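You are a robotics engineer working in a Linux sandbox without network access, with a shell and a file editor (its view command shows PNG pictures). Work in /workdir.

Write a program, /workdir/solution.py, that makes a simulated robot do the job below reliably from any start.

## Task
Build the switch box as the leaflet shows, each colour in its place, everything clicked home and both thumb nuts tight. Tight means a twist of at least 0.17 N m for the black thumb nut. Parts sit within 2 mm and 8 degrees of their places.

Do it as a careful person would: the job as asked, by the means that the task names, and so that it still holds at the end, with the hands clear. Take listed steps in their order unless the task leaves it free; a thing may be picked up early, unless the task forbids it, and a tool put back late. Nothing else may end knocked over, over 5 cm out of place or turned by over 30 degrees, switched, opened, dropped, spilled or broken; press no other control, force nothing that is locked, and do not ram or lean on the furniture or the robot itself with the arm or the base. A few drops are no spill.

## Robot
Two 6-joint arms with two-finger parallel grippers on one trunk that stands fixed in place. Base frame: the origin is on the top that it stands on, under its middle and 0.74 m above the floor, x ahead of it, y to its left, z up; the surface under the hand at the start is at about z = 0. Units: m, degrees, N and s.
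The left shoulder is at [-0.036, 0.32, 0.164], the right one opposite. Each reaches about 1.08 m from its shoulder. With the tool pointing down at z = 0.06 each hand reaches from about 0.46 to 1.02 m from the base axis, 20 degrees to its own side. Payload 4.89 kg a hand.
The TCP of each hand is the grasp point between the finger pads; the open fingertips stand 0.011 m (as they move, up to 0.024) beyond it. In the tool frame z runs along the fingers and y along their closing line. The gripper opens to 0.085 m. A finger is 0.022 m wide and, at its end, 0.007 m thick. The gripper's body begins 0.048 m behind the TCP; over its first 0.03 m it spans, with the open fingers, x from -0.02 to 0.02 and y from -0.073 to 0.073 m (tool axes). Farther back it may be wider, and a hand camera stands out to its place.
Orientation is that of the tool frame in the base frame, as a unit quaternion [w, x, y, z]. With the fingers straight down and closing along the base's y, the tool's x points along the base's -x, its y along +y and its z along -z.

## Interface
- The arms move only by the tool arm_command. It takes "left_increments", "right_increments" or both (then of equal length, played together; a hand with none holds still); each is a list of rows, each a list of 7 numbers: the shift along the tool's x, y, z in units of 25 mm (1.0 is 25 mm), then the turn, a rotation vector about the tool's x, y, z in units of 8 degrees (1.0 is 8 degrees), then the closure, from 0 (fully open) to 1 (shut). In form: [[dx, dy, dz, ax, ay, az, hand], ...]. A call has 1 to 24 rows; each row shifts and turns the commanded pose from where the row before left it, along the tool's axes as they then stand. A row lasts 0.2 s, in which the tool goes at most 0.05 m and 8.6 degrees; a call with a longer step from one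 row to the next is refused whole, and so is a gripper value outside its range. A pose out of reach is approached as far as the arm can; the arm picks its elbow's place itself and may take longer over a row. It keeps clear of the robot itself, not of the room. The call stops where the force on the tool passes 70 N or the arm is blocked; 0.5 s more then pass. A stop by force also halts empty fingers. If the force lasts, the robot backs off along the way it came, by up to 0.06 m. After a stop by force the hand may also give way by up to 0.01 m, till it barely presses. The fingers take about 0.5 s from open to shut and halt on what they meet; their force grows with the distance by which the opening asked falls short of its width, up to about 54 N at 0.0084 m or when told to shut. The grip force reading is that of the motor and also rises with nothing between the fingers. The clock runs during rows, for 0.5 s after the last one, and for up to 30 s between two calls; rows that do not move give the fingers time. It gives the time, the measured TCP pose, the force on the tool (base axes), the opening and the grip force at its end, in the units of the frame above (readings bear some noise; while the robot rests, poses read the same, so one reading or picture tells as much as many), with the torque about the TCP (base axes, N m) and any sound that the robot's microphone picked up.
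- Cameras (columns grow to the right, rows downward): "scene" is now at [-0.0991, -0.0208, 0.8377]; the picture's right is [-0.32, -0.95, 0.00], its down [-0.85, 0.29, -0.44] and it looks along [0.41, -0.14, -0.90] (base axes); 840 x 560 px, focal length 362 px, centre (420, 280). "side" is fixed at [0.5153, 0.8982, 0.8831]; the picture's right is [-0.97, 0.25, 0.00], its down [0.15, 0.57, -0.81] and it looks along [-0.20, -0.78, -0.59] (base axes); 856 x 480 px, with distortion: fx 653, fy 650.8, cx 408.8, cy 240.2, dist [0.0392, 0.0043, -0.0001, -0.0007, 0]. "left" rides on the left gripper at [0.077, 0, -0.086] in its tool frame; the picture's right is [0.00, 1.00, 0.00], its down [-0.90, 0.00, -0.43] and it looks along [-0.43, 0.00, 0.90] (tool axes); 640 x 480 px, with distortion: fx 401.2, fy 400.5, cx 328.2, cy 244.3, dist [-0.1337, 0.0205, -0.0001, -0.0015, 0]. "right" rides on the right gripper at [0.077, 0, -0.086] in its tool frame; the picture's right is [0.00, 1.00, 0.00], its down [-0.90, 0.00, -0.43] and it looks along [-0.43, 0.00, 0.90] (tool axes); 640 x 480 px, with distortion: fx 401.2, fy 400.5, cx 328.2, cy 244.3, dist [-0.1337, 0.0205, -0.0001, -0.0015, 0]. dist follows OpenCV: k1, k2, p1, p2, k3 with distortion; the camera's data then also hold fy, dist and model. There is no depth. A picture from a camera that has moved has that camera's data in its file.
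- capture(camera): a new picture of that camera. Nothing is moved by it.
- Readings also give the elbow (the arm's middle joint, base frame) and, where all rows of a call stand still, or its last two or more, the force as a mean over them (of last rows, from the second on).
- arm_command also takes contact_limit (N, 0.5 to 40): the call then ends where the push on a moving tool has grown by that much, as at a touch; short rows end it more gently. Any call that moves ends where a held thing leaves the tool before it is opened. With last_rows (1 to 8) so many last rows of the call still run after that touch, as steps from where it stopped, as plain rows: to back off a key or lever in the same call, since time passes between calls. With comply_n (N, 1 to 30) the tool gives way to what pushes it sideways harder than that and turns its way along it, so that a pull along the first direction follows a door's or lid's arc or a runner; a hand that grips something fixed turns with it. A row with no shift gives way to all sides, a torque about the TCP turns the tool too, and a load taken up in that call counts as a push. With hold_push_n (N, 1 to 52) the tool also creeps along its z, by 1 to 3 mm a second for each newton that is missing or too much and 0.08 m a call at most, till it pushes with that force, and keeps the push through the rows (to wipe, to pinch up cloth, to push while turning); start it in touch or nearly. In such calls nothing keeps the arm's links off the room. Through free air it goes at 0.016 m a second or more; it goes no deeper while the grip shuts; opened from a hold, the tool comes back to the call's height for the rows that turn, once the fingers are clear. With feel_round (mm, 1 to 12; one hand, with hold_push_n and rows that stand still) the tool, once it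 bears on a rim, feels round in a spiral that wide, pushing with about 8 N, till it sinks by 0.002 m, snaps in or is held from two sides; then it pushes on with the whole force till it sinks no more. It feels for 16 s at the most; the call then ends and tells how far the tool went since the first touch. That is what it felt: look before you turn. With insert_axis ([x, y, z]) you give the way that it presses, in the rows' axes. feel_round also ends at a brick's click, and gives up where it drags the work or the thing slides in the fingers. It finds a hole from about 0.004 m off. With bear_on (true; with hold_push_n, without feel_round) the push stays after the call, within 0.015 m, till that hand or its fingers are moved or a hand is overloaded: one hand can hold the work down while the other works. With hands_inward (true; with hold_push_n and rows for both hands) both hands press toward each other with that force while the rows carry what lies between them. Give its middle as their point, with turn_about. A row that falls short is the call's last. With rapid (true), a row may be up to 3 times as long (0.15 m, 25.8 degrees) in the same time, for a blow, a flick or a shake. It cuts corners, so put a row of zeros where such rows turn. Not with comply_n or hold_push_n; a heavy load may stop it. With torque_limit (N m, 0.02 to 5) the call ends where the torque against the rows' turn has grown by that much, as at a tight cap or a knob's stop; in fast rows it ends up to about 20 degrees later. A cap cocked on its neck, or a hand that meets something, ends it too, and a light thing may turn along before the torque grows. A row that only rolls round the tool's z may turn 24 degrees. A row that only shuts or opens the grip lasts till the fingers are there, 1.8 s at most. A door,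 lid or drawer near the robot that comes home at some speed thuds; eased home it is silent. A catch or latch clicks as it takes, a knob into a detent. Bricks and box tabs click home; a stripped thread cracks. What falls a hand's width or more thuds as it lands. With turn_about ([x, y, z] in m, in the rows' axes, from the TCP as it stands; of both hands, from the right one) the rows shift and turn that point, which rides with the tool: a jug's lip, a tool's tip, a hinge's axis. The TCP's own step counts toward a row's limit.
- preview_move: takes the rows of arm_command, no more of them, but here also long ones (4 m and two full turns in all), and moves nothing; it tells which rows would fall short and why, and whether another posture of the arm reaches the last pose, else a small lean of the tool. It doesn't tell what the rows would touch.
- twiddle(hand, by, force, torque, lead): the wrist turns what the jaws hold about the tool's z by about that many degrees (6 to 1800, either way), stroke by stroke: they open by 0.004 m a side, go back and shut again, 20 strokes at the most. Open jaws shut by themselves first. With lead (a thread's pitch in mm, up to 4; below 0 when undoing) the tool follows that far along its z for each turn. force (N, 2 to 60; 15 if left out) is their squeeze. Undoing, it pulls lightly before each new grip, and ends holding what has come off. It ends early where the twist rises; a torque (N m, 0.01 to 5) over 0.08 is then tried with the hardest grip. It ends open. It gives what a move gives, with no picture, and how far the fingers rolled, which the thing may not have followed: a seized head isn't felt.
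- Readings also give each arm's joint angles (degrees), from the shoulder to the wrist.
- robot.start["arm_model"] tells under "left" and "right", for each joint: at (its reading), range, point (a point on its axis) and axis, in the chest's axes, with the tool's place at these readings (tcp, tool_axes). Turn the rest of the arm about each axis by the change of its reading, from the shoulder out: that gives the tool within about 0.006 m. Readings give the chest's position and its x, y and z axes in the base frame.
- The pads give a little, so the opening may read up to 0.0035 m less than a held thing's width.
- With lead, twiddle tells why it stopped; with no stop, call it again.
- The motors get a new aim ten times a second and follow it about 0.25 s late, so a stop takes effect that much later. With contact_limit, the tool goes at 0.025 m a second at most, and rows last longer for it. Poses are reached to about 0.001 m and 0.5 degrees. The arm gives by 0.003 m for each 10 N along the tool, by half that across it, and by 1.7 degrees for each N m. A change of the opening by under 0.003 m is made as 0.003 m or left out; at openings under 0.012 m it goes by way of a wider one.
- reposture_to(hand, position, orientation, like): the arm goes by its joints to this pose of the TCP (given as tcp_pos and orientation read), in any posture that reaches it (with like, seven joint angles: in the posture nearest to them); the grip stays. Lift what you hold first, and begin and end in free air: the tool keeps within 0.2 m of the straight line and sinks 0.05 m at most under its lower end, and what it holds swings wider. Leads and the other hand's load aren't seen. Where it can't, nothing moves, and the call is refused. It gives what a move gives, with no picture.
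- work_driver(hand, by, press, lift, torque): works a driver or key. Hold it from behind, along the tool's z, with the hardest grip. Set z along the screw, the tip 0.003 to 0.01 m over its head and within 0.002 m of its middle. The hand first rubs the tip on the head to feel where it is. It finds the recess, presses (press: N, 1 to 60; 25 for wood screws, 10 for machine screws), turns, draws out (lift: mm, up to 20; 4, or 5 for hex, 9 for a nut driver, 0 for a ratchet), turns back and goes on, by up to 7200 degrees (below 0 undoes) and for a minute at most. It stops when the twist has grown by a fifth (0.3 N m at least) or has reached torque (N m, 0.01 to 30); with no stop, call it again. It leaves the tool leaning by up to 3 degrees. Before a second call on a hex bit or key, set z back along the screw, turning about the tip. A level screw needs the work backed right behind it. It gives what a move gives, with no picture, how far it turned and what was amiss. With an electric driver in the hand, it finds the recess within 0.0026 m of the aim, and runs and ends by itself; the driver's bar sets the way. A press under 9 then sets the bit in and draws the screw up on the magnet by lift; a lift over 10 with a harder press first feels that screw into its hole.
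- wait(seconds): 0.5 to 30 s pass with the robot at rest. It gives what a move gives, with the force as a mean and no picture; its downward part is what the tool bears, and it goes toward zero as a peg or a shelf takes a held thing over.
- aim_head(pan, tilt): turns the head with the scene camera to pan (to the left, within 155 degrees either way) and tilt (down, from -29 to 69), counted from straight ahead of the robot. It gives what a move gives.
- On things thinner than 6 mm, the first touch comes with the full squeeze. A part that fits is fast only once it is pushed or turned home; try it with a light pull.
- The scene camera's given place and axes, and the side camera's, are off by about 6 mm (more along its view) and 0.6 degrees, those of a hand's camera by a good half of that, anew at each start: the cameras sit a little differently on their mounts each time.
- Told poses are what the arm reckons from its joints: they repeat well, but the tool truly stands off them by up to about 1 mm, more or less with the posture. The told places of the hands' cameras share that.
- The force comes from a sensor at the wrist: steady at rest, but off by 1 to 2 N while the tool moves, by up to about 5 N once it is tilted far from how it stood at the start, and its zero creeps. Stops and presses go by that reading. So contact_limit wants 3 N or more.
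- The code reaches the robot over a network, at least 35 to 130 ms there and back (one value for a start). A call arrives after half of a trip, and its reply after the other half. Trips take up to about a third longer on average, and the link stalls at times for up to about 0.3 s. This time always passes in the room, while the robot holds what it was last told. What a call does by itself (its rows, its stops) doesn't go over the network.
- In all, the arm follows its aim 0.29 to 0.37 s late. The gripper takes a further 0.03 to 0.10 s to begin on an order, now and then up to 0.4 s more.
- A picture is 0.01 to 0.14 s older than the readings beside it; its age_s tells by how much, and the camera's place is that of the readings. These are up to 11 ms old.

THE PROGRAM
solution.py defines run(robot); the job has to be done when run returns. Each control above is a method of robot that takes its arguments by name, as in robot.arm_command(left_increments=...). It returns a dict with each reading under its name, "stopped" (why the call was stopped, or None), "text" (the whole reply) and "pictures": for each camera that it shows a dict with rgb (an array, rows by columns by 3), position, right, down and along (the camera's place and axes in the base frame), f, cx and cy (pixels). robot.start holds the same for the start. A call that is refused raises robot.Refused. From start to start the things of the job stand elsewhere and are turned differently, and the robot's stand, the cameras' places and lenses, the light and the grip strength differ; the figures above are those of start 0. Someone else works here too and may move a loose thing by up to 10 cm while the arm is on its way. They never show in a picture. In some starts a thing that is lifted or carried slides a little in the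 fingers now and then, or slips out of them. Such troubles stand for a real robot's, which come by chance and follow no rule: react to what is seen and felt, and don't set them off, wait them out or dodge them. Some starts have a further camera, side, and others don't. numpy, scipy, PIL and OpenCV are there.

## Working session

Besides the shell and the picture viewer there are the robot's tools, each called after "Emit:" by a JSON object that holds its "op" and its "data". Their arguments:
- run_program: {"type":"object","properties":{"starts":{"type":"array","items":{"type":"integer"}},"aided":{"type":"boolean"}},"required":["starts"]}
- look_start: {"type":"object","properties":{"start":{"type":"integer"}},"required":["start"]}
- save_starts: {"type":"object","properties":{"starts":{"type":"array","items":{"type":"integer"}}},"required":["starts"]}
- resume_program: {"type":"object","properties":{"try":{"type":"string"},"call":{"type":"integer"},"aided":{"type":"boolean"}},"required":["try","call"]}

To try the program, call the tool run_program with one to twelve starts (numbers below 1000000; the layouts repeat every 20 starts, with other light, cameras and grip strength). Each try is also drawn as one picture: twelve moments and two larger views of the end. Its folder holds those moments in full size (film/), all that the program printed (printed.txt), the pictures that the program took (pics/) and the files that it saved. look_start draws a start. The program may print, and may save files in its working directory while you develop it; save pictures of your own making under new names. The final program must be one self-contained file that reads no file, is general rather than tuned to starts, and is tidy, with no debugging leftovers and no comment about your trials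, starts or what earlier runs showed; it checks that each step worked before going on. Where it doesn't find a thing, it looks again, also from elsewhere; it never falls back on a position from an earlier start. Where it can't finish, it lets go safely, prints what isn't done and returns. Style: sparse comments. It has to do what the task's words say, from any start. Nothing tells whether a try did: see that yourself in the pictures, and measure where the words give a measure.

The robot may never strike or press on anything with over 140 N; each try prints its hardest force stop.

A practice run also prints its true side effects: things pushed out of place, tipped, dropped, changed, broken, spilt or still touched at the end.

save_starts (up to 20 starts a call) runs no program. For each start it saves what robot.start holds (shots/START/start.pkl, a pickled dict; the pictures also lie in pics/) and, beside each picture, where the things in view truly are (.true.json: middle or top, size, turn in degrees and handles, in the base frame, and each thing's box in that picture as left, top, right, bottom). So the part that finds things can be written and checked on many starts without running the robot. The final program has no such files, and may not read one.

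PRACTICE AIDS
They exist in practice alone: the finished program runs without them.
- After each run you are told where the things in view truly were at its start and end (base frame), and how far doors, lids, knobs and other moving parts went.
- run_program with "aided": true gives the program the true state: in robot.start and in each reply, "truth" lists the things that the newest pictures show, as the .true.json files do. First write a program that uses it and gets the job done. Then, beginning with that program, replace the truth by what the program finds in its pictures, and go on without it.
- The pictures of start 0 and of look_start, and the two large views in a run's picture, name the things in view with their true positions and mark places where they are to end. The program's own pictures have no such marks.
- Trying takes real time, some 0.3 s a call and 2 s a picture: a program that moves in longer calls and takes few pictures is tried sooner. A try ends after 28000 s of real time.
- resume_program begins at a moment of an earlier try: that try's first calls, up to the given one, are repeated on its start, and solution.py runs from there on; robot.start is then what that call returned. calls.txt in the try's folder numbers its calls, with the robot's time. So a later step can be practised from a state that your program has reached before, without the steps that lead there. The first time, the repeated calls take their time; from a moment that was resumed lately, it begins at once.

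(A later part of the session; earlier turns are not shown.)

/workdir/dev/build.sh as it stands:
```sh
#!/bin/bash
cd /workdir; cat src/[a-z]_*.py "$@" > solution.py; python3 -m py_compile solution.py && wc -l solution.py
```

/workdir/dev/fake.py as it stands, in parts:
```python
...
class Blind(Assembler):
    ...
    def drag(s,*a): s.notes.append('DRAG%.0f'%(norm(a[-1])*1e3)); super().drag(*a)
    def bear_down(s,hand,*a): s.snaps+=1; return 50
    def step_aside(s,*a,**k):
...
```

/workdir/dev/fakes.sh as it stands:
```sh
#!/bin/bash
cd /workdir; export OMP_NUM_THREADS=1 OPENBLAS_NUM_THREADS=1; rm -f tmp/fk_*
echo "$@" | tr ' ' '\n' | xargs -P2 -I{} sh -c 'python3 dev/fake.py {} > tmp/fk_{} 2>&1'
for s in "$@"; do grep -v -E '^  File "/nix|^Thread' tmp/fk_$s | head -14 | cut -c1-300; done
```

```bash
cd /workdir; cat src/g_bench.py; cat src/h_grasp.py | head -120
```

```text
# ---------------------------------------------------------------- looking

SURVEY = {'left': [(0.42, 0.12), (0.47, 0.4), (0.22, 0.25), (0.15, 0.05), (0.33, -0.05), (0.14, -0.17), (0.3, -0.27)],
          'right': [(0.15, -0.62), (0.35, -0.6), (0.53, -0.42), (0.27, -0.45), (0.13, -0.27), (0.32, -0.22), (0.52, -0.17)]}
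SHIFTED = (6, 6, 1, 0.3, 0.3, 3)
RING = np.array([turn(Z, a) @ X for a in range(0, 360, 30)] + [0 * X])


class Bench(Cell):
    """The things of the job and where they are."""

    def __init__(self, robot):
        super().__init__(robot)
        self.chassis, self.cover, self.tray = Thing('chassis', CHASSIS), Thing('cover', COVER, seat=(0, 0, PLATE)), Thing('tray', TRAY)
        self.chassis.placed = True
        self.parts = make_parts()
        self.things = [self.chassis, self.cover, self.tray, *self.parts]
        self.mat = None

    @property
    def base(self):
        """What the next part goes onto."""
        return self.cover if self.cover.placed else self.chassis

    def set_base(self, T):
        box = T @ inv(self.base.seat)
        for thing in self.things:
            if thing.placed or thing.entered:
                thing.T = box @ thing.seat

    def home(self, thing):
        return self.chassis.T @ thing.seat

    def stands(self):
        return [t for t in (self.tray, self.chassis, self.cover) if t.T is not None and t.grip is None]

    def look(self, hand, points, distance, ways=None, costs=0.0, opening=None, then=(), beside=()):
        """A picture of the points from the handiest of many viewpoints, from above unless ways are given.

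        Then are the poses that this hand takes next; beside those that the other one takes meanwhile.
        """
        if ways is None:
            ways = unit(Z + self.random.normal(size=(600, 3)) * self.random.uniform(0.02, 0.3, (600, 1)))
            costs = 4 * slant(ways, Z)
        sight = hand.mount[:3, :3] @ unit([0, -0.2, 1])
        R = axes(self.random.normal(size=ways.shape), -ways) @ axes(Y, sight).T
        eyes = points.mean(0) + distance * ways
        T = frame(R, eyes - R @ hand.mount[:3, 3])
        q = hand.linkage.inverse(T)
        costs = costs + effort(q, hand.linkage.inverse(then[0]) if len(then) else hand.joints)
        order = np.argsort(costs)[:np.isfinite(costs).sum()]
        width = hand.width if opening is None else opening
        body, room, good = hand.body() + gripper(width), self.obstacles(), []
        stills = [hand.other.linkage.inverse(pose) for pose in beside]
        if not stills:
            ends = hand.linkage.inverse(np.array([T[order[0]], *then])) if len(order) else hand.joints[None]
            stills = [max(PARKED[::4], key=lambda still: self.mutual_gap(hand, ends, body, still, hand.other.body()).sum())]
        for first in range(0, len(order), 60):
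            some = order[first:first + 60]
            gap = self.free(hand, q[some], body, room)
            for still in stills:
                gap = np.minimum(gap, self.mutual_gap(hand, q[some], body, still, hand.other.body()))
            good += list(some[gap > 0.003])
            if len(good) >= 25:
                break
        tall = room[room.c[:, 2] + room.reach()[:, 2] > points[:, 2].max() + 0.005]
        good = sorted(good[:25], key=lambda k: costs[k] + 300 * (hand.screens(q[k], width) + tall).hide(eyes[k], points).mean())
        for k in good[:3]:
            loads = [h.load for h in self.hands]
            try:
                self.travel(hand, T[k], opening, then, 1, together=len(beside) > 0)
                return hand.picture()
            except Trouble:
                if loads != [h.load for h in self.hands]:
                    raise
        return None

    def overlook(self, spot, distance=0.4):
        """A wide picture of a spot, by an empty hand if one gets there."""
        for hand in sorted(self.hands, key=lambda h: (h.load is not None, abs(norm(spot[:2] - h.linkage.base[:2]) - 0.5))):
            self.step_aside(hand.other, hand.joints[None], hand.body(), (0.15, 0.05))
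            if view := self.look(hand, spot * [1, 1, 0] + 0.1 * RING, distance, opening=None if hand.load else 0.085):
                return view
        raise Trouble('no view')

    def survey(self):
        """Pictures of the whole bench."""
        views = []
        for hand in self.hands:
            clear = np.array([[10, 0, 100, 100, 90, 0], [60, 30, 70, 100, 90, 0]], float)
            if hand.other.joints[0] > -40:
                self.step_aside(hand.other, clear, hand.body(), (0.2, 0.1, 0.0))
            own = [self.look(hand, np.array([x, y, 0]) + 0.12 * RING, 0.42, opening=None if hand.load else opening)
                   for (x, y), opening in zip(SURVEY[hand.name], itertools.cycle((0.085, 0.05, 0.085, 0.02)))]
            own = [view for view in own if view]
            if hand.mat is None:
                hand.calibrate(own[:5])
            for view in own:
                view.T, view.mat = view.tool @ hand.mount, hand.mat
            views += own
        return views

    def find_stands(self, views):
        installed = self.clutter(*[t for t in self.things if not t.placed or t is self.base or t is self.chassis])
        searches = [(self.chassis, 0.008, range(0, 180, 5), 0.7), (self.cover, DECK * MM, range(0, 180, 5), 0.7),
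                    (self.tray, FOAM * MM, range(0, 180, 6), 0.3)]
        for thing, height, yaws, left in searches[self.cover.placed:]:
            if thing.grip is None:
                merit, T = find_large(thing.shape, views, height, yaws, high=(0.7, left), z=thing.placed * thing.seat[2, 3], clutter=installed)
                if merit > 0.3 and thing is self.base:
                    self.set_base(T)
                elif merit > 0.3:
                    thing.T = T

    def furnish(self, views):
        """Boxes for the wall, the leaflet and whatever else stands at the back; also where the mat is."""
        self.mat = Chart(views, (0, -0.8), (0.8, 0.7), 0.005, 0.0)
        merit, sheet = find_large(LEAFLET, views, 0, range(-12, 13, 3), (0.35, -0.5), pattern=Shape([('grey', block(0, 60, -210, 210, 0, 1))]))
        if merit < 0.25:
            return
        points = self.mat.points
        clear = ndimage.binary_opening(self.mat.clear > 0.4, np.ones((3, 3)))
        wall = np.percentile((clear * points[..., 0]).max(0), 90) / MM
        known = (abs(apply(inv(sheet), points)[..., 1]) < 0.22) | (floor(self.stands(), points, 0.02) > 0)
        taken = ndimage.binary_opening(~clear & ~known, np.ones((9, 9))) & (points[..., 0] > 0.52)
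        fronts = np.where(taken, points[..., 0], 1).min(0) / MM
        rows = [[fronts[k:k + 4].min() - 5, 1000, y - 5, y + 20, 0, 140] for k in range(0, len(fronts), 4) for y in [points[0, k, 1] / MM]]
        rows = [row for row in rows if row[0] < wall] + [[wall, 1000, -1500, 1500, 0, 1500], [400, 1000, 550, 1500, 0, 280],
                                                         [400, 1000, -1500, -800, 0, 280], [0, 400, 470, 1500, 0, 35]]
        slope = frame(turn(Y, np.degrees(np.arctan2(149, 257))))
        self.furniture = (Boxes.spans(rows) + Boxes.spans([-2, 120, -214, 214, 0, 300]).at(sheet @ slope)
                          + Boxes.spans([145, 300, -214, 214, 0, 260]).at(sheet))

    def discount(self, view):
        """Mark the edges of the tray and the box in a picture, so that they do not pass for those of a part."""
        view.trust, trust = None, np.ones(view.rgb.shape[:2], np.float32)
        for stand in self.stands():
            T, share = fit([(view, stand.shape, np.eye(4), view.screens)], stand.T, (2, 2, 1, 0.2, 0.2, 1), 6, reaches=(2, 1))
            for x, y in 16 * view.project(apply(T, outline(view, stand.shape, T, view.screens)[0])) if share > 0.5 else ():
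                cv2.circle(trust, (int(x), int(y)), 32, 0.25, cv2.FILLED, shift=4)
        view.trust = trust

    def spot_parts(self, parts, views, low, high, pitch, least=0.0, aloft=False):
        """Search an area for these parts; each takes its best candidate that no better one has claimed."""
        for view in views:
            self.discount(view)
        stands = [t for t in self.stands() if aloft or t is self.tray]
        chart = Chart(views, low, high, pitch, lambda p: floor(stands, p, 0.004) + 0.01)
        cells = np.moveaxis((chart.points[..., :2] - self.mat.low) / self.mat.pitch, -1, 0)
        where = ndimage.map_coordinates(cv2.blur(self.mat.clear, (13, 13)), cells, order=0) > 0.3
        where |= floor(self.stands(), chart.points, 0.01) > 0
        where &= floor([t for t in self.stands() if t not in stands], chart.points, 0.002) == 0
        found, by_shape = [], {}
        for part in parts:
            if part.shape not in by_shape:
                count = 8 if part.kind in ('nut', 'relay', 'meter') else 5
                by_shape[part.shape] = candidates(part, views, chart, stands, where, count, least)
            found += [(merit * part.credit(T), T, part) for merit, T in by_shape[part.shape]]
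        taken, spotted = self.clutter(*parts, self.tray), {}
        for merit, T, part in sorted(found, key=lambda f: -f[0]):
            boxes = part.shape.boxes.at(T)
            if part not in spotted and boxes.gaps(taken).min() > -0.0035:
                spotted[part] = merit, T
                taken += boxes
        return spotted

    def take_stock(self, thorough=False):
        """Look over the whole bench and find all that is still loose."""
        views = self.survey()
        self.find_stands(views)
        if self.chassis.T is None or self.cover.T is None:
            raise Trouble('the chassis or the cover is not in sight')
        if self.mat is None:
            self.furnish(views)
        loose = [part for part in self.parts if not (part.placed or part.entered) and part.grip is None]
        spotted = self.spot_parts(loose, views, (0, -0.72), (0.68, 0.46), 0.002, 0.0 if thorough else 0.9, thorough)
        for part in loose:
            merit, T = spotted.get(part, (0, None))
            part.T = T if merit > 0.12 else None

    def locate(self, thing, views, reach, least=0.3):
        """Find a thing within reach of where it was; tells whether it is there."""
        low, high = thing.centre[:2] - reach, thing.centre[:2] + reach
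        if thing is self.cover:
            merit, T = find_large(COVER, views, DECK * MM, range(0, 180, 5), low - 0.15, high + 0.15)
        else:
            merit, T = self.spot_parts([thing], views, low, high, 0.001 if reach < 0.06 else 0.0015, aloft=True).get(thing, (0, None))
            home, clutter = self.home(thing), self.clutter(thing, self.tray)
            seated = [moved(home, up * MM * Z) for up in (1, 4, 8) if norm((home[:3, 3] - thing.centre)[:2]) < reach]
            again = [refine(views, thing.shape, guess, LOOSE, clutter) for guess in (thing.T, *seated)]
            merit, T = max([(merit, T)] + [(0.9 * rating * thing.credit(pose), pose) for rating, pose in again], key=lambda f: f[0])
        if merit > least:
            thing.T = T
        return merit > least

    def search(self, thing):
        """Look for a thing that is not where it was, first from above that place and then everywhere."""
        if thing.T is not None:
            view = self.overlook(thing.centre)
            if self.tray.T is not None and norm(thing.centre - self.tray.centre) < 0.15:
                merit, T = find_large(TRAY, [view], FOAM * MM, range(0, 180, 6), self.tray.centre[:2] - 0.25, self.tray.centre[:2] + 0.25)
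                self.tray.T = T if merit > 0.5 else self.tray.T
            T, share = self.register(view, SHIFTED)
            if share > 0.55 and norm(thing.centre - self.base.centre) < 0.2:
                self.set_base(T)
            if self.locate(thing, [view], 0.16):
                return
        self.take_stock(thorough=True)
        if thing.T is None:
            raise Trouble('it is not in sight')

    def register(self, view, spread=(2, 2, 1.5, 0.3, 0.3, 1)):
        """The pose of the base as this picture has it, and the share of its edges met."""
        screens = view.screens + self.clutter(self.chassis, self.base, *[p for p in self.parts[:5] if self.cover.placed])
        screens = sum((hand.body().at(hand.pose)[len(gripper(0)):] for hand in self.hands), screens)
        wide = int(2 + spread[0] / norm(view.eye - self.base.centre))
        return fit([(view, self.base.shape, np.eye(4), screens)], self.base.T, spread, wide)

    def track(self, view):
        """Keep up with the box, which slides a little under each push and may have been moved."""
        T, share = self.register(view, SHIFTED)
        if share < 0.45:
            views = [view, self.overlook(self.base.centre)]
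            self.find_stands(views)
            raise Trouble('the box is not where it was')
        self.set_base(T)


# ---------------------------------------------------------------- choosing grips

# For setting each kind in: the closing line, the width there, the height of the fingertips on the thing, how far
# above its seat it meets the rim and how far above it the fingers have to let go (mm).
Fit = collections.namedtuple('Fit', 'across width tips entry stop')
FITS = {'fuse': Fit(X, 4.9, 6.8, 6.4, 0), 'relay': Fit(Y, 15, 12.5, 7.3, 0), 'cover': Fit(Y, 56, 36, 13.2, 0),
        'nut': Fit(Y, 24.7, 7, 10.8, 4), 'meter': Fit(Y, 28.9, -2.5, 17.3, 3.5), 'rocker': Fit(Y, 20.9, -4, 14, 5),
        'lamp': Fit(Y, 10.7, 3.2, 17.1, 0)}
Pick = collections.namedtuple('Pick', 'hand grip width opening')


def spins(thing, step=90):
    """The turns that leave a thing as it is."""
    return [frame(turn(Z, a)) for a in (range(0, 360, step) if thing.round else [0])]


def final_grips(thing, step=90):
    """Poses of a thing in the tool frame from which it can be set in."""
    way = FITS[thing.kind]
    tools = [frame(axes(k * way.across, -Z), (way.tips * MM + tip(way.width * MM)) * Z) for k in ((1,) if thing.round else (1, -1))]
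    return [inv(spin @ tool) for spin in spins(thing, step) for tool in tools]


def squared(thing, T, line):
    """The same pose of a round thing, with its y axis as near to the line as can be."""
    return frame(axes(line + 1e-6 * T[:3, 1], T[:3, 2]), T[:3, 3]) if thing.round else T


def centred(thing, grip):
    """A grip as flat pads force it: square to the closing line and in its middle."""
    grip = squared(thing, grip, Y)
    line = grip[:3, np.argmax(abs(grip[1, :3]))]
    R = expm(cross(line * np.sign(line[1]), Y)) @ grip[:3, :3]
    return frame(R, apply(grip, thing.shape.middle) * [1, 0, 1] - R @ thing.shape.middle)


def pinch(thing, R, tips):
    """Width and bearing area for pads with axes R whose ends lie at tips, all in the thing's frame."""
    k = int(abs(R[1, 1]) > abs(R[0, 1]))
    boxes = thing.shape.boxes
    boxes = boxes[boxes.h.min(1) > 0.0006]
    pitch, low, high = thing.shape.radius / 40, thing.shape.points.min(0), thing.shape.points.max(0)
    u, z = np.meshgrid(np.arange(low[1 - k], high[1 - k], pitch), np.arange(low[2], high[2], pitch))
    u, z = u.reshape(-1, 1), z.reshape(-1, 1)
    half = np.sqrt(np.maximum(boxes.h[:, k] ** 2 - thing.round * u ** 2, 0))
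    thick = 2 * (half * (abs(u - boxes.c[:, 1 - k]) < boxes.h[:, 1 - k]) * (abs(z - boxes.c[:, 2]) < boxes.h[:, 2])).max(1)
    points = (u * np.eye(3)[1 - k] + z * Z)[thick > 0] @ R
    thick, tips = thick[thick > 0], tips @ R
    inside = np.minimum(0.011 - abs(points[:, 0] - tips[:, :1]), tips[:, 2:] - points[:, 2])
    width = (thick * (inside > -0.001)).max(1)
    return width.round(4), ((inside > 0.0003) & (thick > width[:, None] - 0.0003)).sum(1) * pitch ** 2


def room_between(thing, grips, width, final):
    """Room between the hands while one takes the thing from the other, for each grip of the giver."""
    span = FITS[thing.kind].width * MM
    taker = (gripper(span) + gripper(span + 0.01)).at([backed(inv(final), by) for by in (0, 0.03, 0.06)])
    return (gripper(width) + gripper(width + 0.01)).room(inv(grips), taker, 0.003)


class Planner(Bench):
    """Which hand takes a thing, how, and where the hands meet."""

    def reachable(self, hand, T, body, room):
        """Whether the arm can come to T along the tool's axis, whatever the other arm has to do for it."""
        q = hand.linkage.inverse(np.array([T, backed(T, 0.05)]))
        return bool(np.isfinite(q).all() and self.arm_gap(hand, q, body, room).min() > -0.004
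                    and any(self.mutual_gap(hand, q, body, still, gripper(0.05)).min() > -0.005 for still in PARKED[::4]))

    def seat_pose(self, hand, thing, grip):
        """The tool pose that brings a thing in this grip home, or None."""
        way, room = FITS[thing.kind], self.obstacles(thing)
        body = gripper(way.width * MM) + gripper(way.width * MM + 0.004)
        T = self.home(thing) @ np.array(spins(thing, 30 if thing.kind == 'nut' else 90)) @ inv(grip)
        gaps = (gripper(way.width * MM + 0.004)[:6] + body.grown(-0.003)).room(moved(T, (way.stop + 1) * MM * Z), room, 0.003)
        q = hand.linkage.inverse(T)
        costs = effort(q, hand.joints) + (thing.kind == 'nut') * 2 * abs(q[:, 5]) - 1e5 * gaps
        for k in np.argsort(costs)[:np.isfinite(costs).sum()]:
            if gaps[k] > -0.001 and all(self.reachable(hand, moved(T[k], up * Z), body, room) for up in (0, 0.04)):
                return T[k]
        return None

    def suits(self, hand, thing):
        """Whether the thing can be set in as this hand holds it."""
        way, tool = FITS[thing.kind], inv(thing.grip)
        ends = apply(tool, [(k * 0.011, 0, tip(way.width * MM)) for k in (-1, 1)]) / MM
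        return (slant(tool[:3, 2], -Z) < 15 and abs(hand.width / MM - way.width) < 3.6 and abs(tool[:3, 1] @ way.across) > 0.98
                and -5 < ends[:, 2].min() - way.tips < 3.5 and self.seat_pose(hand, thing, thing.grip) is not None)

    def choose(self, thing, grips, widths, scores):
        """Of these grips those that a hand can take where the thing lies, the best first."""
        room, scores = self.obstacles(thing), scores + 0.15 * self.setbacks * self.random.normal(size=len(scores))
        solid, T = room.widened(0.001) + TABLE, thing.T @ inv(grips)
        options = []
        for width in set(widths):
            which = np.flatnonzero(widths == width)
            for spare, bonus in ((0.025 if width > 0.05 else 0.011, 0), (0.005, -0.5)):
                body = gripper(width) + gripper(min(width + spare, 0.085))
                gaps = np.minimum(body.room(T[which], solid, 0.001), body.room(backed(T[which], 0.02), solid, 0.001))
                near = body.room(T[which], room, 0.006)
                for hand in self.hands:
                    q = hand.linkage.inverse(T[which])
                    costs = effort(q, hand.joints) / 400 + 3 * np.maximum(0.35 - norm(T[which, :2, 3] - hand.linkage.base[:2]), 0)
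                    options += [(scores[k] + bonus + 30 * n - cost, Pick(hand, grips[k], width, min(width + spare, 0.085)))
                                for k, gap, n, cost in zip(which, gaps, near, costs) if gap > 0.0002 and np.isfinite(cost)]
                which = which[gaps <= 0.0002]
                if not len(which):
                    break
        failed = collections.Counter()
        for _, pick in sorted(options, key=lambda option: -option[0]):
            key = pick.hand, pick.grip[:3, :3].round(2).tobytes()
            if failed[key] < 3 and self.reachable(pick.hand, thing.T @ inv(pick.grip), gripper(pick.opening), room):
                yield pick
            failed[key] += 1

    def side_grips(self, thing, tilt):
        """Grips from above for a thing as it lies, tilted so far about the closing line; with their widths and areas."""
        T = thing.T
```

```bash
cd /workdir; sed -i 's/def bear_down(s,hand,\*a): s.snaps+=1; return 50/def bear_down(s,hand,most,lowest,*a): s.snapped=True; return 50,lowest\n    def discount(s,v): pass/' dev/fake.py; dev/fakes.sh 0 9; echo "RESUME=('024_start44',290)" > tmp/r.py; dev/build.sh dev/trace.py tmp/r.py; sed -n 120,240p src/h_grasp.py
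```

```text
   UNREACHABLE right [ 0.25 -0.61  0.02]
   UNREACHABLE right [ 0.25 -0.61  0.02]
0 clock 763 shots 148 cpu 71 | l0.H r30.h.PUT.r0.H l0.H r0.H r0.H r0 r0 l0 l15.h.PUT.l0 l0.H r0.H l0.H l0.H r0.H r0.H r0.H r15.H
9 clock 717 shots 140 cpu 64 | l0.H r0.H r0.H l1 r1.H r0 r0 r0 r0 l0.H l0.H.noviewS r15.H l0.H l0.H r0.H DRAG50.l0.H r0.H
2184 solution.py
        T = thing.T
        up, lowest = T[2, :3], apply(T, thing.shape.points)[:, 2].min()
        out = []
        for line, lean in itertools.product((X, Y), {tilt, -tilt}):
            if abs(line @ up) < 0.6:
                R = turn(line, lean) @ axes(cross(up, line), line)[:, [1, 2, 0]]
                R = R if R[:, 2] @ up < 0 else R * [-1, 1, -1]
                offsets = np.arange(-1, 1, 0.04) * (thing.shape.radius + 0.006)
                tips = thing.shape.middle + offsets[:, None] * R[:, 0]
                spare = apply(T, tips)[:, 2] - lowest - 0.0004 - abs(up @ R) @ (0.011, 0.0075 + thing.shape.size @ line / 2, 0)
                backs = np.array([0, 1, 2.5, 5, 8, 12, 16]) * MM * max(1, thing.shape.radius / 0.04)
                tips = (tips + (spare / -(up @ R[:, 2]) - backs[:, None])[..., None] * R[:, 2]).reshape(-1, 3)
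                width, area = pinch(thing, R, tips)
                depth = tips @ R[:, 2] - (thing.shape.points @ R[:, 2]).min()
                good = (area > 7e-6) & (width < 0.07) & (depth < 0.036)
                tools = frame(R, tips[good] - tip(width[good])[:, None] * R[:, 2])
                out += [(inv(tools @ frame(turn(Z, roll))), width[good], area[good]) for roll in (0, 180)]
        return [np.concatenate(column) for column in zip(*out)] if out else (np.zeros((0, 4, 4)), np.zeros(0), np.zeros(0))

    def plan(self, thing, steepest=30):
        """A pick that leads to the seat at once or by way of the other hand."""
        if thing.round:
            thing.T = squared(thing, thing.T, cross(Z, thing.T[:3, 2]))
        if thing.T[2, 2] > 0.75:
            depths = (0.0035, 0) if thing.kind in ('fuse', 'relay') else (0,)
            finals = np.array([moved(grip, -depth * Z) for grip in final_grips(thing, 15) for depth in depths])
            scores = -abs((thing.T @ inv(finals))[:, 2, 1]) - 200 * finals[:, 2, 3]
            for pick in self.choose(thing, finals, np.full(len(finals), FITS[thing.kind].width * MM), scores):
                if self.seat_pose(pick.hand, thing, pick.grip) is not None:
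                    return pick
        for tilt in range(0, steepest + 1, 15) if thing is not self.cover else ():
            grips, widths, areas = self.side_grips(thing, tilt)
            gaps = np.full(len(grips), -1.0)
            for width, final in itertools.product(set(widths), final_grips(thing)):
                gaps[widths == width] = np.maximum(gaps[widths == width], room_between(thing, grips[widths == width], width, final))
            good = gaps > 0.0012
            for pick in itertools.islice(self.choose(thing, grips[good], widths[good], (np.log(areas) + 150 * gaps)[good]), 9):
                if self.meeting(pick.hand, thing, pick.grip, pick.width):
                    return pick
        return None

    def any_pick(self, thing):
        """The best pick there is: failing a planned one, a firm one for moving the thing elsewhere."""
        if pick := self.plan(thing):
            return pick
        for tilt in (0, 15, 30, 45):
            grips, widths, areas = self.side_grips(thing, tilt)
            for pick in self.choose(thing, grips, widths, np.log(areas) - 30 * abs(grips[:, 0] @ [*thing.shape.middle, 1])):
                return pick
        return None

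    def meeting(self, giver, thing, grip, width, least=0.0011):
        """Where the other hand can take over: the giver's pose and the taker's grip, or None."""
        taker, room = giver.other, self.obstacles(thing)
        held, empty = gripper(width + 0.01), gripper(FITS[thing.kind].width * MM + 0.012)
        options = []
        for final in final_grips(thing):
            gap = room_between(thing, grip[None], width, final)[0]
            if gap > least and self.seat_pose(taker, thing, final) is not None:
                relative = grip @ inv(final)
                toward = -giver.linkage.side * Y + self.random.normal(size=(2000, 3)) * [0.5, 0, 0.2]
                R = axes(self.random.normal(size=toward.shape), toward) @ axes(X + 0.37 * Y, Z - relative[:3, 2] + 1e-3 * Y).T
                places = self.random.uniform((0.18, -0.25, 0.09), (0.42, 0.25, 0.3), toward.shape)
                T = frame(R, places - R @ grip[:3, 3])
                mine, theirs, back = giver.linkage.inverse(T), taker.linkage.inverse(T @ relative), taker.linkage.inverse(backed(T @ relative, 0.06))
                costs = (effort(mine, giver.joints) + effort(back, taker.joints) + 0 * theirs[:, 0] + 1000 * places[:, 2] - 3e4 * gap
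                         + 200 * np.maximum(T[:, 2, 2], (T @ relative)[:, 2, 2]) + 150 * over(self.chassis, places, 0.04))
                options += [(costs[k], T[k], final, mine[k], np.array([theirs[k], back[k]])) for k in np.flatnonzero(np.isfinite(costs))]
        options.sort(key=lambda option: option[0])
        for first in range(0, min(len(options), 480), 40):
            some = options[first:first + 40]
            for (_, T, final, mine, theirs), gap in zip(some, self.free(giver, np.array([option[3] for option in some]), held, room)):
                if gap > 0 and self.free(taker, theirs, empty, room).min() > 0 and self.mutual_gap(taker, theirs, empty, mine, held, False).min() > 0:
                    return T, final
        return None

    def handy_at(self, thing, T):
        """Whether a thing could be picked straight from above if it lay at T."""
        before, thing.T = thing.T, T
        pick, thing.T = self.plan(thing, 0), before
        return pick is not None

    def resting_places(self, hand, thing):
        """Tool poses that stand the held thing on a clear spot of the mat, in one of its steady stances if that can be."""
        room, body = self.obstacles(), gripper(min(hand.width + 0.012, 0.085))
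        spots = self.mat.points[ndimage.binary_erosion(self.mat.clear > 0.4, np.ones((9, 9)))]
        spots = spots[self.random.integers(len(spots), size=500)]
        spots = spots[np.argsort(norm(spots - (0.32, 0, 0)) - 4 * np.minimum(room.distance(spots) - thing.shape.radius, 0.05))[:20]]
        ups = [stance[2] for stance, _, _ in thing.stances] or [Z]
        ups += [turn(Z, a) @ up for up in ups * thing.round for a in (90, 180, 270)]
        for up in [up for up in ups if slant(up, -thing.grip[2, :3]) < 55] + [thing.T[2, :3]]:
            for x, y, _ in spots:
                stance = axes(X + 0.37 * Y + 0.2 * Z, up).T
                T = np.array([thing.resting(turn(Z, yaw) @ stance, x, y, 0) for yaw in range(0, 360, 30)]) @ inv(thing.grip)
                sunk = max(-body.room(T[0], TABLE)[0], 0)
                T = moved(T, sunk * Z)
                costs = effort(hand.linkage.inverse(T), hand.joints) + np.where(hand.body().room(T, room) > 0.008, 0, np.nan)
                if sunk < 0.004:
                    yield from itertools.islice((T[k] for k in np.argsort(costs)[:np.isfinite(costs).sum()] if self.reachable(hand, T[k], body, room)), 1)

    def drags(self, thing):
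        """Ways to draw a thing into the open under a shut fingertip: the hand, its pose on the thing and the shift."""
        room, boxes = self.obstacles(thing), thing.shape.boxes
        core = boxes[boxes.h.min(1) > 0.0009].grown(-0.0009)
        shifts = (RING[:-1] * np.array([0.025, 0.05, 0.075])[:, None, None]).reshape(-1, 3)
        gaps = core.room(moved(thing.T, shifts * np.linspace(0.15, 1, 8)[:, None, None] + 0.001 * Z), room + MAST).reshape(8, -1).min(0)
        ends = thing.centre + shifts
        space = np.minimum((room[room.c[:, 2] + room.reach()[:, 2] > thing.centre[2]] + MAST).distance(ends), 0.06)
        costs = 0.3 * norm(shifts) - space + np.maximum(0.16 - norm(ends[:, :2]), 0) + 30 * np.maximum(-gaps, 0)
        order = np.argsort(costs + 0.005 * len(thing.misses) * self.random.normal(size=len(costs)))
        handy = sorted(order[:6], key=lambda k: gaps[k] < 0 or not self.handy_at(thing, moved(thing.T, shifts[k])))
        shifts = shifts[[*handy, *order[6:]]]
        spot = np.r_[thing.centre[:2], apply(thing.T, thing.shape.points)[:, 2].max()]
        for shift, tilt in itertools.product(shifts, (0, 20, -20, 40, -40)):
            R = np.array([turn(Z, yaw) @ DOWN @ turn(Y, tilt) for yaw in range(0, 360, 20)])
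            T = frame(R, spot - R @ (-0.01 * np.sign(tilt), 0, tip(0)))
            gaps = gripper(0).room(moved(T[:, None], np.linspace(0, 1, 5)[:, None] * shift - 0.001 * Z), room, 0.01).reshape(len(T), -1).min(1)
            for k, hand in itertools.product(np.argsort(-gaps)[:(gaps > 0.001).sum()], self.hands):
                if all(self.reachable(hand, pose, gripper(0), room) for pose in (T[k], moved(T[k], shift))):
                    yield hand, T[k], shift
```

```bash
cd /workdir; printf "RESUME=('024_start44',290)\nUNTIL='meter'\n" > tmp/r.py; dev/build.sh dev/trace.py tmp/r.py
```

```text
2185 solution.py
```

Emit:
{"op": "resume_program", "data": {"try": "024_start44", "call": 290}}

```text
start 44: the program ran to its end; ended at 919 s after 119 calls; force stops 0; side effects: none; picture: runs/028_start44/film.png
truly, at the start (base frame, m): steel chassis middle [0.238, 0.132, 0.036], turned -170.0 degrees; grey cover middle [0.27, 0.323, 0.028], turned 177.0 degrees; brown blade fuse middle [0.391, -0.036, 0.002], turned -33.0 degrees; red blade fuse middle [0.471, -0.043, 0.002], turned 40.0 degrees; blue blade fuse middle [0.258, 0.024, 0.002], turned 57.0 degrees; yellow blade fuse middle [0.335, -0.022, 0.002], turned -123.0 degrees; plug-in relay middle [0.465, -0.116, 0.008], turned -34.0 degrees; black thumb nut middle [0.433, -0.295, 0.008], turned 9.0 degrees; black thumb nut middle [0.425, -0.353, 0.008], turned 83.0 degrees; panel voltmeter middle [0.203, -0.226, 0.011], turned 112.0 degrees; red rocker switch middle [0.418, 0.146, 0.007], turned -10.0 degrees; green rocker switch middle [0.273, -0.079, 0.007], turned -141.0 degrees; yellow rocker switch middle [0.373, -0.421, 0.007], turned 70.0 degrees; blue rocker switch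 middle [0.155, -0.051, 0.007], turned 103.0 degrees; red pilot lamp middle [0.463, 0.016, 0.006], turned 37.0 degrees; green pilot lamp middle [0.288, -0.036, 0.006], turned -171.0 degrees
truly, at the end (base frame, m): steel chassis middle [0.235, 0.131, 0.036], turned -169.0 degrees; grey cover middle [0.235, 0.13, 0.033], turned -169.0 degrees; brown blade fuse middle [0.174, 0.119, 0.017], turned -169.0 degrees; red blade fuse middle [0.221, 0.128, 0.017], turned -169.0 degrees; blue blade fuse middle [0.245, 0.133, 0.017], turned -169.0 degrees; yellow blade fuse middle [0.198, 0.123, 0.017], turned -169.0 degrees; plug-in relay middle [0.286, 0.14, 0.023], turned -169.0 degrees; black thumb nut middle [0.33, 0.149, 0.069], turned 157.0 degrees; black thumb nut middle [0.14, 0.113, 0.069], turned -149.0 degrees; panel voltmeter middle [0.203, -0.226, 0.011], turned 112.0 degrees; red rocker switch middle [0.418, 0.146, 0.007], turned -10.0 degrees; green rocker switch middle [0.273, -0.079, 0.007], turned -141.0 degrees; yellow rocker switch middle [0.373, -0.421, 0.007], turned 70.0 degrees; blue rocker switch middle [0.155, -0.051, 0.007], turned 103.0 degrees; red pilot lamp middle [0.463, 0.016, 0.006], turned 37.0 degrees; green pilot lamp middle [0.288, -0.036, 0.006], turned -171.0 degrees
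```

```bash
cd /workdir; cut -c1-260 runs/028_start44/log.txt | grep -v register; cat runs/028_start44/printed.txt | tail
```

```text
 457.5 #290 ===== blue fuse [245. 134.  17.]
 457.5 #290 ===== red fuse [221. 129.  17.]
 457.5 #290 ===== yellow fuse [198. 125.  17.]
 457.5 #290 ===== brown fuse [174. 121.  17.]
 457.5 #290 ===== relay [286. 141.  23.]
 457.5 #290 ===== cover [235. 132.  33.]
 457.5 #290 ===== first nut [ 434. -296.    8.]
 457.5 #290  any_pick first nut -> pick left w24.7 o35.7 tilt0 p[ 0.   0.  31.2] cpu 0.0
 461.8 #292    drive right -> False cpu 0.0
 461.8 #292   step_aside right -> False cpu 0.3
 464.3 #294    drive right -> False cpu 0.0
 464.3 #294   step_aside right -> False cpu 0.2
 469.3 #296   drive left -> False cpu 0.0
 471.5 #298   drive left -> False cpu 0.0
 475.6 #301   spot fnut 0.52
 475.6 #301  any_pick first nut -> pick left w24.7 o35.7 tilt0 p[ 0.   0.  31.2] cpu 0.0
 477.4 #303  confirm True merit 0.53 0.68 change [-0.  -0.2 -0. ] at [ 433.1 -295.1    8. ] low -0.0 up [ 0. -0.  1.]
 485.6 #309  lift 31.2 42.9:-0(0,-0) 84.2:0(0,0)
 485.6 #309 pick_up first nut -> left cpu 2.1
 485.6 #310 gauge left 1 merit 0.79 change [-0.16  0.    0.05 -0.    0.06 -0.  ] w 24.8
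 491.3 #312 gauge left 1 merit 0.75 change [-0.07 -0.    0.16  0.03 -0.01  0.  ] w 24.8
 497.3 #316 gauge left 2 merit 0.58 change [ 0.5   0.04 -0.71 -0.14  0.18 -0.  ] w 24.8
 502.5 #320  left 10.24 side [-0.37  0.16] F [ 0.2  0.6 -0.3]
 507.5 #324  left 7.14 side [0.45 0.22] F [ 0.1  0.3 -0.3]
 507.5 #324 enter left first nut -> True cpu 0.0
 507.5 #324 left 7.14 side [0.45 0.22] F [ 0.1  0.3 -0.3]
 577.4 #330     !  fingers rolled: 900.0
 577.4 #330  twiddle left first nut -> None cpu 0.0
 640.7 #333     !  fingers rolled: 900.0
 640.7 #333  twiddle left first nut -> None cpu 0.0
 677.8 #336     ! the twist at the wrist rose to the torque asked for fingers rolled: 341.0
 677.8 #336  twiddle left first nut -> str cpu 0.0
 701.5 #359  tighten left first nut -> 0.325 cpu 0.1
 701.5 #359  twists 0.00 -0.06 -0.01 0.14 0.17 0.13 0.21 0.20 0.12 0.23 0.21 0.17 0.30 0.28 0.06 0.28 0.37 0.06 0.37 0.08 -0.02 0.01
 701.5 #359 screw_down left first nut -> True cpu 0.6
 702.9 #360 ===== second nut [ 425. -353.    8.]
 702.9 #360  any_pick second nut -> pick right w24.7 o35.7 tilt0 p[ 0.   0.  31.2] cpu 0.0
 707.0 #363   spot snut 0.62
 707.0 #363  any_pick second nut -> pick right w24.7 o35.7 tilt0 p[ 0.   0.  31.2] cpu 0.0
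 708.9 #365  confirm True merit 0.62 0.68 change [-0.  -0.2  0.7] at [ 425.4 -353.2    8.8] low 0.7 up [-0.01 -0.    1.  ]
 717.1 #371  lift 31.7 43.2:-1(-0,-0) 83.7:-2(-0,-0)
 717.1 #371 pick_up second nut -> right cpu 0.5
 717.1 #372 gauge right 1 merit 0.77 change [-0.07 -0.01  0.6   0.27  0.27 -0.  ] w 24.3
 724.0 #375 gauge right 1 merit 0.78 change [-0.84 -0.01 -1.32 -0.13  0.1   0.  ] w 24.0
 729.2 #379 gauge right 2 merit 0.76 change [ 0.98 -0.04 -1.32 -0.2   0.15  0.  ] w 24.0
 734.7 #383  left 7.12 side [-0.05 -0.06] F [ 0.2 -0.1 -0.5]
 734.7 #383 enter right second nut -> True cpu 0.0
 734.7 #383 left 7.12 side [-0.05 -0.06] F [ 0.2 -0.1 -0.5]
 801.9 #388     !  fingers rolled: 900.0
 801.9 #388  twiddle right second nut -> None cpu 0.0
 866.5 #391     !  fingers rolled: 900.0
 866.5 #391  twiddle right second nut -> None cpu 0.0
 904.0 #394     ! the twist at the wrist rose to the torque asked for fingers rolled: 355.0
 904.0 #394  twiddle right second nut -> str cpu 0.0
 918.0 #408  tighten right second nut -> 0.343 cpu 0.1
 918.0 #408  twists -0.02 0.06 0.04 0.18 0.33 0.17 0.33 0.26 0.20 0.37 0.03 -0.01 -0.01
 918.0 #408 screw_down right second nut -> True cpu 0.4
 919.3 #409 ===== meter [ 204. -227.   10.]
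 919.3 #409 END cpu 8
```

```bash
cd /workdir; grep -n "=====" runs/024_start49/log.txt | head -20;  grep -n "=====" runs/024_start48/log.txt | head -8; grep -n "=====" runs/024_start55/log.txt | head -8; printf "RESUME=('024_start49',195)\nUNTIL='cover'\n" > tmp/r.py; dev/build.sh dev/trace.py tmp/r.py
```

```text
5:  44.8 #34 ===== blue fuse [484. -70.   2.]
29: 117.2 #83 ===== red fuse [210. -60.   2.]
51: 180.4 #125 ===== yellow fuse [ 447. -195.    2.]
59: 193.7 #135 ===== yellow fuse [ 446. -195.    2.]
92: 276.1 #195 ===== brown fuse [369. -53.  16.]
103: 299.0 #211 ===== brown fuse [369. -53.  16.]
114: 315.8 #225 ===== brown fuse [369. -56.  16.]
136: 377.2 #276 ===== relay [138. -64.   8.]
160: 446.1 #328 ===== cover [277. 430.  28.]
193: 555.2 #415 ===== cover [279. 430.  28.]
223: 647.7 #496 ===== cover [ 96. 190.  28.]
256: 749.2 #582 ===== cover [ 95. 191.  28.]
267: 770.6 #599 ===== first nut [213. -99.   8.]
368:1357.6 #1016 ===== first nut [182.  11.  76.]
417:1411.6 #1054 ===== first nut [183.  11.  79.]
466:1467.1 #1093 ===== first nut [183.  11.  71.]
523:1759.4 #1369 ===== second nut [ 387. -277.    8.]
533:1781.8 #1386 ===== second nut [ 387. -277.    8.]
627:2383.7 #1809 ===== second nut [216.  19.  68.]
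703:2727.7 #2120 ===== second nut [365.  65.  70.]
5:  45.6 #34 ===== blue fuse [ 332. -353.    2.]
29: 129.6 #85 ===== red fuse [434.  67.   2.]
46: 165.5 #113 ===== red fuse [268. 121.  16.]
65: 203.5 #132 ===== red fuse [264. 124.   7.]
70: 203.5 #132 ===== red fuse [264. 124.   7.]
77: 256.6 #164 ===== red fuse [265. 124.  10.]
90: 304.9 #179 ===== red fuse [265. 126.   6.]
95: 304.9 #179 ===== red fuse [265. 126.   6.]
5:  49.5 #34 ===== blue fuse [ 233. -176.    2.]
41: 166.2 #104 ===== red fuse [384.  -3.   2.]
49: 182.3 #115 ===== red fuse [384.  -2.   2.]
72: 240.2 #154 ===== yellow fuse [ 387. -337.    2.]
96: 307.6 #204 ===== brown fuse [370.  38.   2.]
107: 331.0 #220 ===== brown fuse [344.  64.   2.]
151: 454.0 #303 ===== brown fuse [305.  25.  18.]
189: 535.1 #345 ===== brown fuse [215. -53.   9.]
2185 solution.py
```

Emit:
{"op": "resume_program", "data": {"try": "024_start49", "call": 195}}

```text
start 49: the program ran to its end; ended at 456 s after 127 calls; force stops 0; side effects: none; picture: runs/029_start49/film.png
truly, at the start (base frame, m): steel chassis middle [0.262, 0.068, 0.036], turned 35.0 degrees; grey cover middle [0.279, 0.43, 0.028], turned -91.0 degrees; brown blade fuse middle [0.369, -0.053, 0.016], turned -178.0 degrees; red blade fuse middle [0.211, -0.059, 0.002], turned 24.0 degrees; blue blade fuse middle [0.484, -0.069, 0.002], turned 2.0 degrees; yellow blade fuse middle [0.447, -0.195, 0.002], turned 24.0 degrees; plug-in relay middle [0.138, -0.064, 0.008], turned -152.0 degrees; black thumb nut middle [0.213, -0.098, 0.008], turned 12.0 degrees; black thumb nut middle [0.387, -0.277, 0.008], turned -100.0 degrees; panel voltmeter middle [0.428, -0.095, 0.011], turned 143.0 degrees; red rocker switch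 middle [0.195, -0.179, 0.007], turned 101.0 degrees; green rocker switch middle [0.325, -0.285, 0.007], turned -141.0 degrees; yellow rocker switch middle [0.411, 0.084, 0.007], turned 86.0 degrees; blue rocker switch middle [0.381, 0.199, 0.007], turned -81.0 degrees; red pilot lamp middle [0.515, -0.123, 0.006], turned 125.0 degrees; green pilot lamp middle [0.257, 0.273, 0.006], turned 33.0 degrees
truly, at the end (base frame, m): steel chassis middle [0.263, 0.069, 0.036], turned 35.0 degrees; grey cover middle [0.279, 0.43, 0.028], turned -91.0 degrees; brown blade fuse middle [0.314, 0.104, 0.017], turned 35.0 degrees; red blade fuse middle [0.275, 0.076, 0.017], turned 35.0 degrees; blue blade fuse middle [0.255, 0.063, 0.017], turned 35.0 degrees; yellow blade fuse middle [0.294, 0.091, 0.017], turned 35.0 degrees; plug-in relay middle [0.221, 0.039, 0.023], turned 35.0 degrees; black thumb nut middle [0.213, -0.098, 0.008], turned 12.0 degrees; black thumb nut middle [0.387, -0.277, 0.008], turned -100.0 degrees; panel voltmeter middle [0.428, -0.095, 0.011], turned 143.0 degrees; red rocker switch middle [0.195, -0.179, 0.007], turned 101.0 degrees; green rocker switch middle [0.325, -0.285, 0.007], turned -141.0 degrees; yellow rocker switch middle [0.411, 0.084, 0.007], turned 86.0 degrees; blue rocker switch middle [0.381, 0.199, 0.007], turned -81.0 degrees; red pilot lamp middle [0.515, -0.123, 0.006], turned 125.0 degrees; green pilot lamp middle [0.257, 0.273, 0.006], turned 33.0 degrees
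brown fuse: it slipped out of the fingers
```

```bash
cd /workdir; cut -c1-260 runs/029_start49/log.txt | grep -v register; printf "RESUME=('024_start48',113)\nUNTIL='yellow fuse'\n" > tmp/r.py; dev/build.sh dev/trace.py tmp/r.py
```

```text
 276.1 #195 ===== blue fuse [253.  62.  17.]
 276.1 #195 ===== red fuse [273.  75.  17.]
 276.1 #195 ===== yellow fuse [293.  89.  17.]
 276.1 #195 ===== brown fuse [369. -53.  16.]
 276.1 #195  any_pick brown fuse -> pick left w4.9 o15.9 tilt0 p[ 0.   0.  31.3] cpu 0.0
 282.9 #199   spot bfuse 0.46
 282.9 #199  any_pick brown fuse -> pick left w4.9 o15.9 tilt0 p[ 0.   0.  31.3] cpu 0.0
 285.0 #201  confirm True merit 0.50 0.43 change [-0.2 -0.  -0.1] at [368.9 -52.7  16.3] low 7.0 up [-0.01 -0.    1.  ]
 297.2 #211    ! stopped in row 3 (left hand): the held thing left the tool; the commanded pose is now the measured one
 297.2 #211  lift 45.6 45.7:-0(-1,0) 45.9:-13(-1,2) 46.7:-25(-4,2) 49.5:-35(-3,0) 57.6:-31(-2,-9) 70.0:0(-2,0)
 297.2 #211 pick_up brown fuse TROUBLE it slipped out of the fingers
 297.2 #211 SETBACK brown fuse it slipped out of the fingers
 304.5 #215    spot bfuse 0.66
 304.5 #215  search brown fuse -> None cpu 0.8
 304.5 #215 recover brown fuse -> None cpu 0.8
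 304.5 #215 ===== brown fuse [352. -54.  15.]
 304.5 #215  any_pick brown fuse -> pick right w18.2 o29.2 tilt0 p[-6.4 -0.  22.9] cpu 0.1
 307.2 #217   spot bfuse 0.68
 307.2 #217  any_pick brown fuse -> pick right w18.2 o29.2 tilt0 p[-7.2 -0.  22.9] cpu 0.1
 309.1 #219  confirm True merit 0.68 0.51 change [-0.1 -0.2  0.1] at [351.4 -54.7  15.5] low 13.3 up [1.   0.   0.05]
 318.1 #226  lift 37.2 48.5:-2(0,-1) 88.6:-2(-0,-2)
 318.1 #226 pick_up brown fuse -> right cpu 0.9
 318.1 #227 gauge right 1 merit 0.42 change [-0.31 -0.   -0.19 -0.04 -0.62 -0.03] w 18.2
 318.1 #227 suits right brown fuse -> False cpu 0.0
 324.7 #231  gauge right 2 merit 0.53 change [ 0.1  -0.01 -0.22 -0.17  1.26  0.05] w 18.2
 331.3 #236 hand_over right brown fuse -> True cpu 0.3
 331.3 #237 gauge left 1 merit 0.42 change [ 0.03 -0.01 -0.25  0.02 -0.01 -0.03] w 5.1
 338.7 #240 gauge left 1 merit 0.38 change [ 0.09 -0.05 -0.16  0.04  0.18 -0.13] w 5.1
 353.1 #245 gauge left 2 merit 0.27 change [-0.2   0.04  0.26  0.07 -0.34  0.08] w 5.1
 357.3 #249  left 6.86 side [-0.12  0.11] F [0.1 0.5 0.1]
 359.6 #251  yields left -> True cpu 0.0
 359.6 #251 enter left brown fuse -> True cpu 0.0
 363.6 #255 bear 6.4:22(2,-2) 5.1:29(1,-0) 5.0:30(2,-3) 5.0:0(-1,-1)
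 379.4 #269    !  heard: snap
 381.9 #270  bear 7.3:-1(0,-0) 6.3:7(-1,2) 6.2:17(-1,1) 5.7:28(-2,1) 5.5:39(-4,-1) 5.4:49(-3,-5) 5.2:50(-2,-11) 5.1:49(3,-8) 2.2:44(7,-11)* 2.5:-0(0,-0)
 381.9 #270 press left brown fuse -> True cpu 0.0
 383.1 #271 ===== relay [138. -64.   8.]
 383.1 #271  any_pick relay -> pick left w22.4 o33.4 tilt0 p[ 1.   0.  17.2] cpu 0.2
 389.9 #274   spot rrelay 0.57
 389.9 #274  any_pick relay -> pick left w22.4 o33.4 tilt0 p[ 1.   0.  17.1] cpu 0.2
 392.0 #276  confirm True merit 0.62 0.61 change [0.5 0.1 0.9] at [138.3 -63.2   8.4] low 0.8 up [-0.    1.    0.01]
 399.3 #282  lift 25.1 37.2:-1(-0,0) 76.9:-2(-0,1)
 399.3 #282 pick_up relay -> left cpu 1.1
 399.3 #283 gauge left 1 merit 0.73 change [-0.26  0.02  0.31  0.1   0.08 -0.12] w 22.4
 399.3 #283 suits left relay -> False cpu 0.0
 408.6 #288  gauge left 2 merit 0.60 change [-0.31 -0.01  0.43  0.03  0.7   0.19] w 22.4
 415.1 #293 hand_over left relay -> True cpu 0.4
 415.1 #294 gauge right 1 merit 0.62 change [-0.25  0.03  0.33 -0.25 -0.09  0.1 ] w 15.7
 417.7 #296 gauge right 1 merit 0.72 change [-0.13 -0.    0.19 -0.23 -0.05 -0.03] w 15.7
 432.5 #301 gauge right 2 merit 0.49 change [ 0.34  0.05 -0.21 -0.71  0.43  0.25] w 15.4
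 436.9 #305  left 7.22 side [-0.14  0.03] F [-0.8  0.9  0.3]
 439.2 #307  yields right -> True cpu 0.0
 439.2 #307 enter right relay -> True cpu 0.0
 443.6 #311 bear 6.9:21(1,1) 5.9:27(2,1) 5.5:30(-1,0) 5.5:0(-0,0)
 453.6 #320    !  heard: snap
 454.4 #321  bear 7.1:3(0,-0) 7.0:12(-1,-2) 7.0:21(-0,-1) 6.9:30(-0,-0) 3.8:33(2,2)* 3.1:2(-0,0)
 454.4 #321 press right relay -> True cpu 0.0
 455.7 #322 ===== cover [277. 430.  28.]
 455.7 #322 END cpu 15
2185 solution.py
```

Emit:
{"op": "resume_program", "data": {"try": "024_start48", "call": 113}}

```text
start 48: the program ran to its end; ended at 882 s after 363 calls; force stops 0; side effects: none; picture: runs/030_start48/film.png
truly, at the start (base frame, m): steel chassis middle [0.235, 0.114, 0.036], turned 178.0 degrees; grey cover middle [0.35, 0.325, 0.028], turned -161.0 degrees; brown blade fuse middle [0.14, -0.072, 0.002], turned -71.0 degrees; red blade fuse middle [0.434, 0.067, 0.002], turned -111.0 degrees; blue blade fuse middle [0.331, -0.353, 0.002], turned -79.0 degrees; yellow blade fuse middle [0.247, 0.208, 0.002], turned 57.0 degrees; plug-in relay middle [0.345, -0.02, 0.008], turned -33.0 degrees; black thumb nut middle [0.202, -0.007, 0.008], turned -7.0 degrees; black thumb nut middle [0.245, -0.073, 0.01], turned -129.0 degrees; panel voltmeter middle [0.466, -0.008, 0.011], turned 137.0 degrees; red rocker switch middle [0.329, 0.039, 0.007], turned 174.0 degrees; green rocker switch middle [0.176, -0.293, 0.007], turned -7.0 degrees; yellow rocker switch middle [0.24, -0.236, 0.01], turned 177.0 degrees; blue rocker switch middle [0.276, 0.019, 0.007], turned -7.0 degrees; red pilot lamp middle [0.31, 0.178, 0.006], turned 136.0 degrees; green pilot lamp middle [0.086, -0.047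, 0.006], turned -134.0 degrees
truly, at the end (base frame, m): steel chassis middle [0.235, 0.114, 0.036], turned 178.0 degrees; grey cover middle [0.35, 0.325, 0.028], turned -161.0 degrees; brown blade fuse middle [0.14, -0.072, 0.002], turned -71.0 degrees; red blade fuse middle [0.189, 0.164, 0.009], turned 39.0 degrees; blue blade fuse middle [0.245, 0.113, 0.017], turned 178.0 degrees; yellow blade fuse middle [0.247, 0.208, 0.002], turned 57.0 degrees; plug-in relay middle [0.345, -0.02, 0.008], turned -33.0 degrees; black thumb nut middle [0.202, -0.007, 0.008], turned -7.0 degrees; black thumb nut middle [0.245, -0.073, 0.01], turned -129.0 degrees; panel voltmeter middle [0.466, -0.008, 0.011], turned 137.0 degrees; red rocker switch middle [0.329, 0.039, 0.007], turned 174.0 degrees; green rocker switch middle [0.176, -0.293, 0.007], turned -7.0 degrees; yellow rocker switch middle [0.24, -0.236, 0.01], turned 177.0 degrees; blue rocker switch middle [0.276, 0.019, 0.007], turned -7.0 degrees; red pilot lamp middle [0.31, 0.178, 0.006], turned 136.0 degrees; green pilot lamp middle [0.086, -0.047, 0.006], turned -134.0 degrees
red fuse: it could not be sighted
red fuse: no way to grip it
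red fuse: no way to grip it
red fuse: no way to grip it
red fuse: it could not be sighted
red fuse: it slipped out of the fingers
red fuse: it is not in sight
red fuse: it is not in sight
red fuse: it is not in sight
red fuse: it is not in sight
Not done: red fuse, yellow fuse, brown fuse, relay, cover, first nut, second nut, meter, red rocker, green rocker, yellow rocker, blue rocker, red lamp, green lamp, yellow lamp, blue lamp
```

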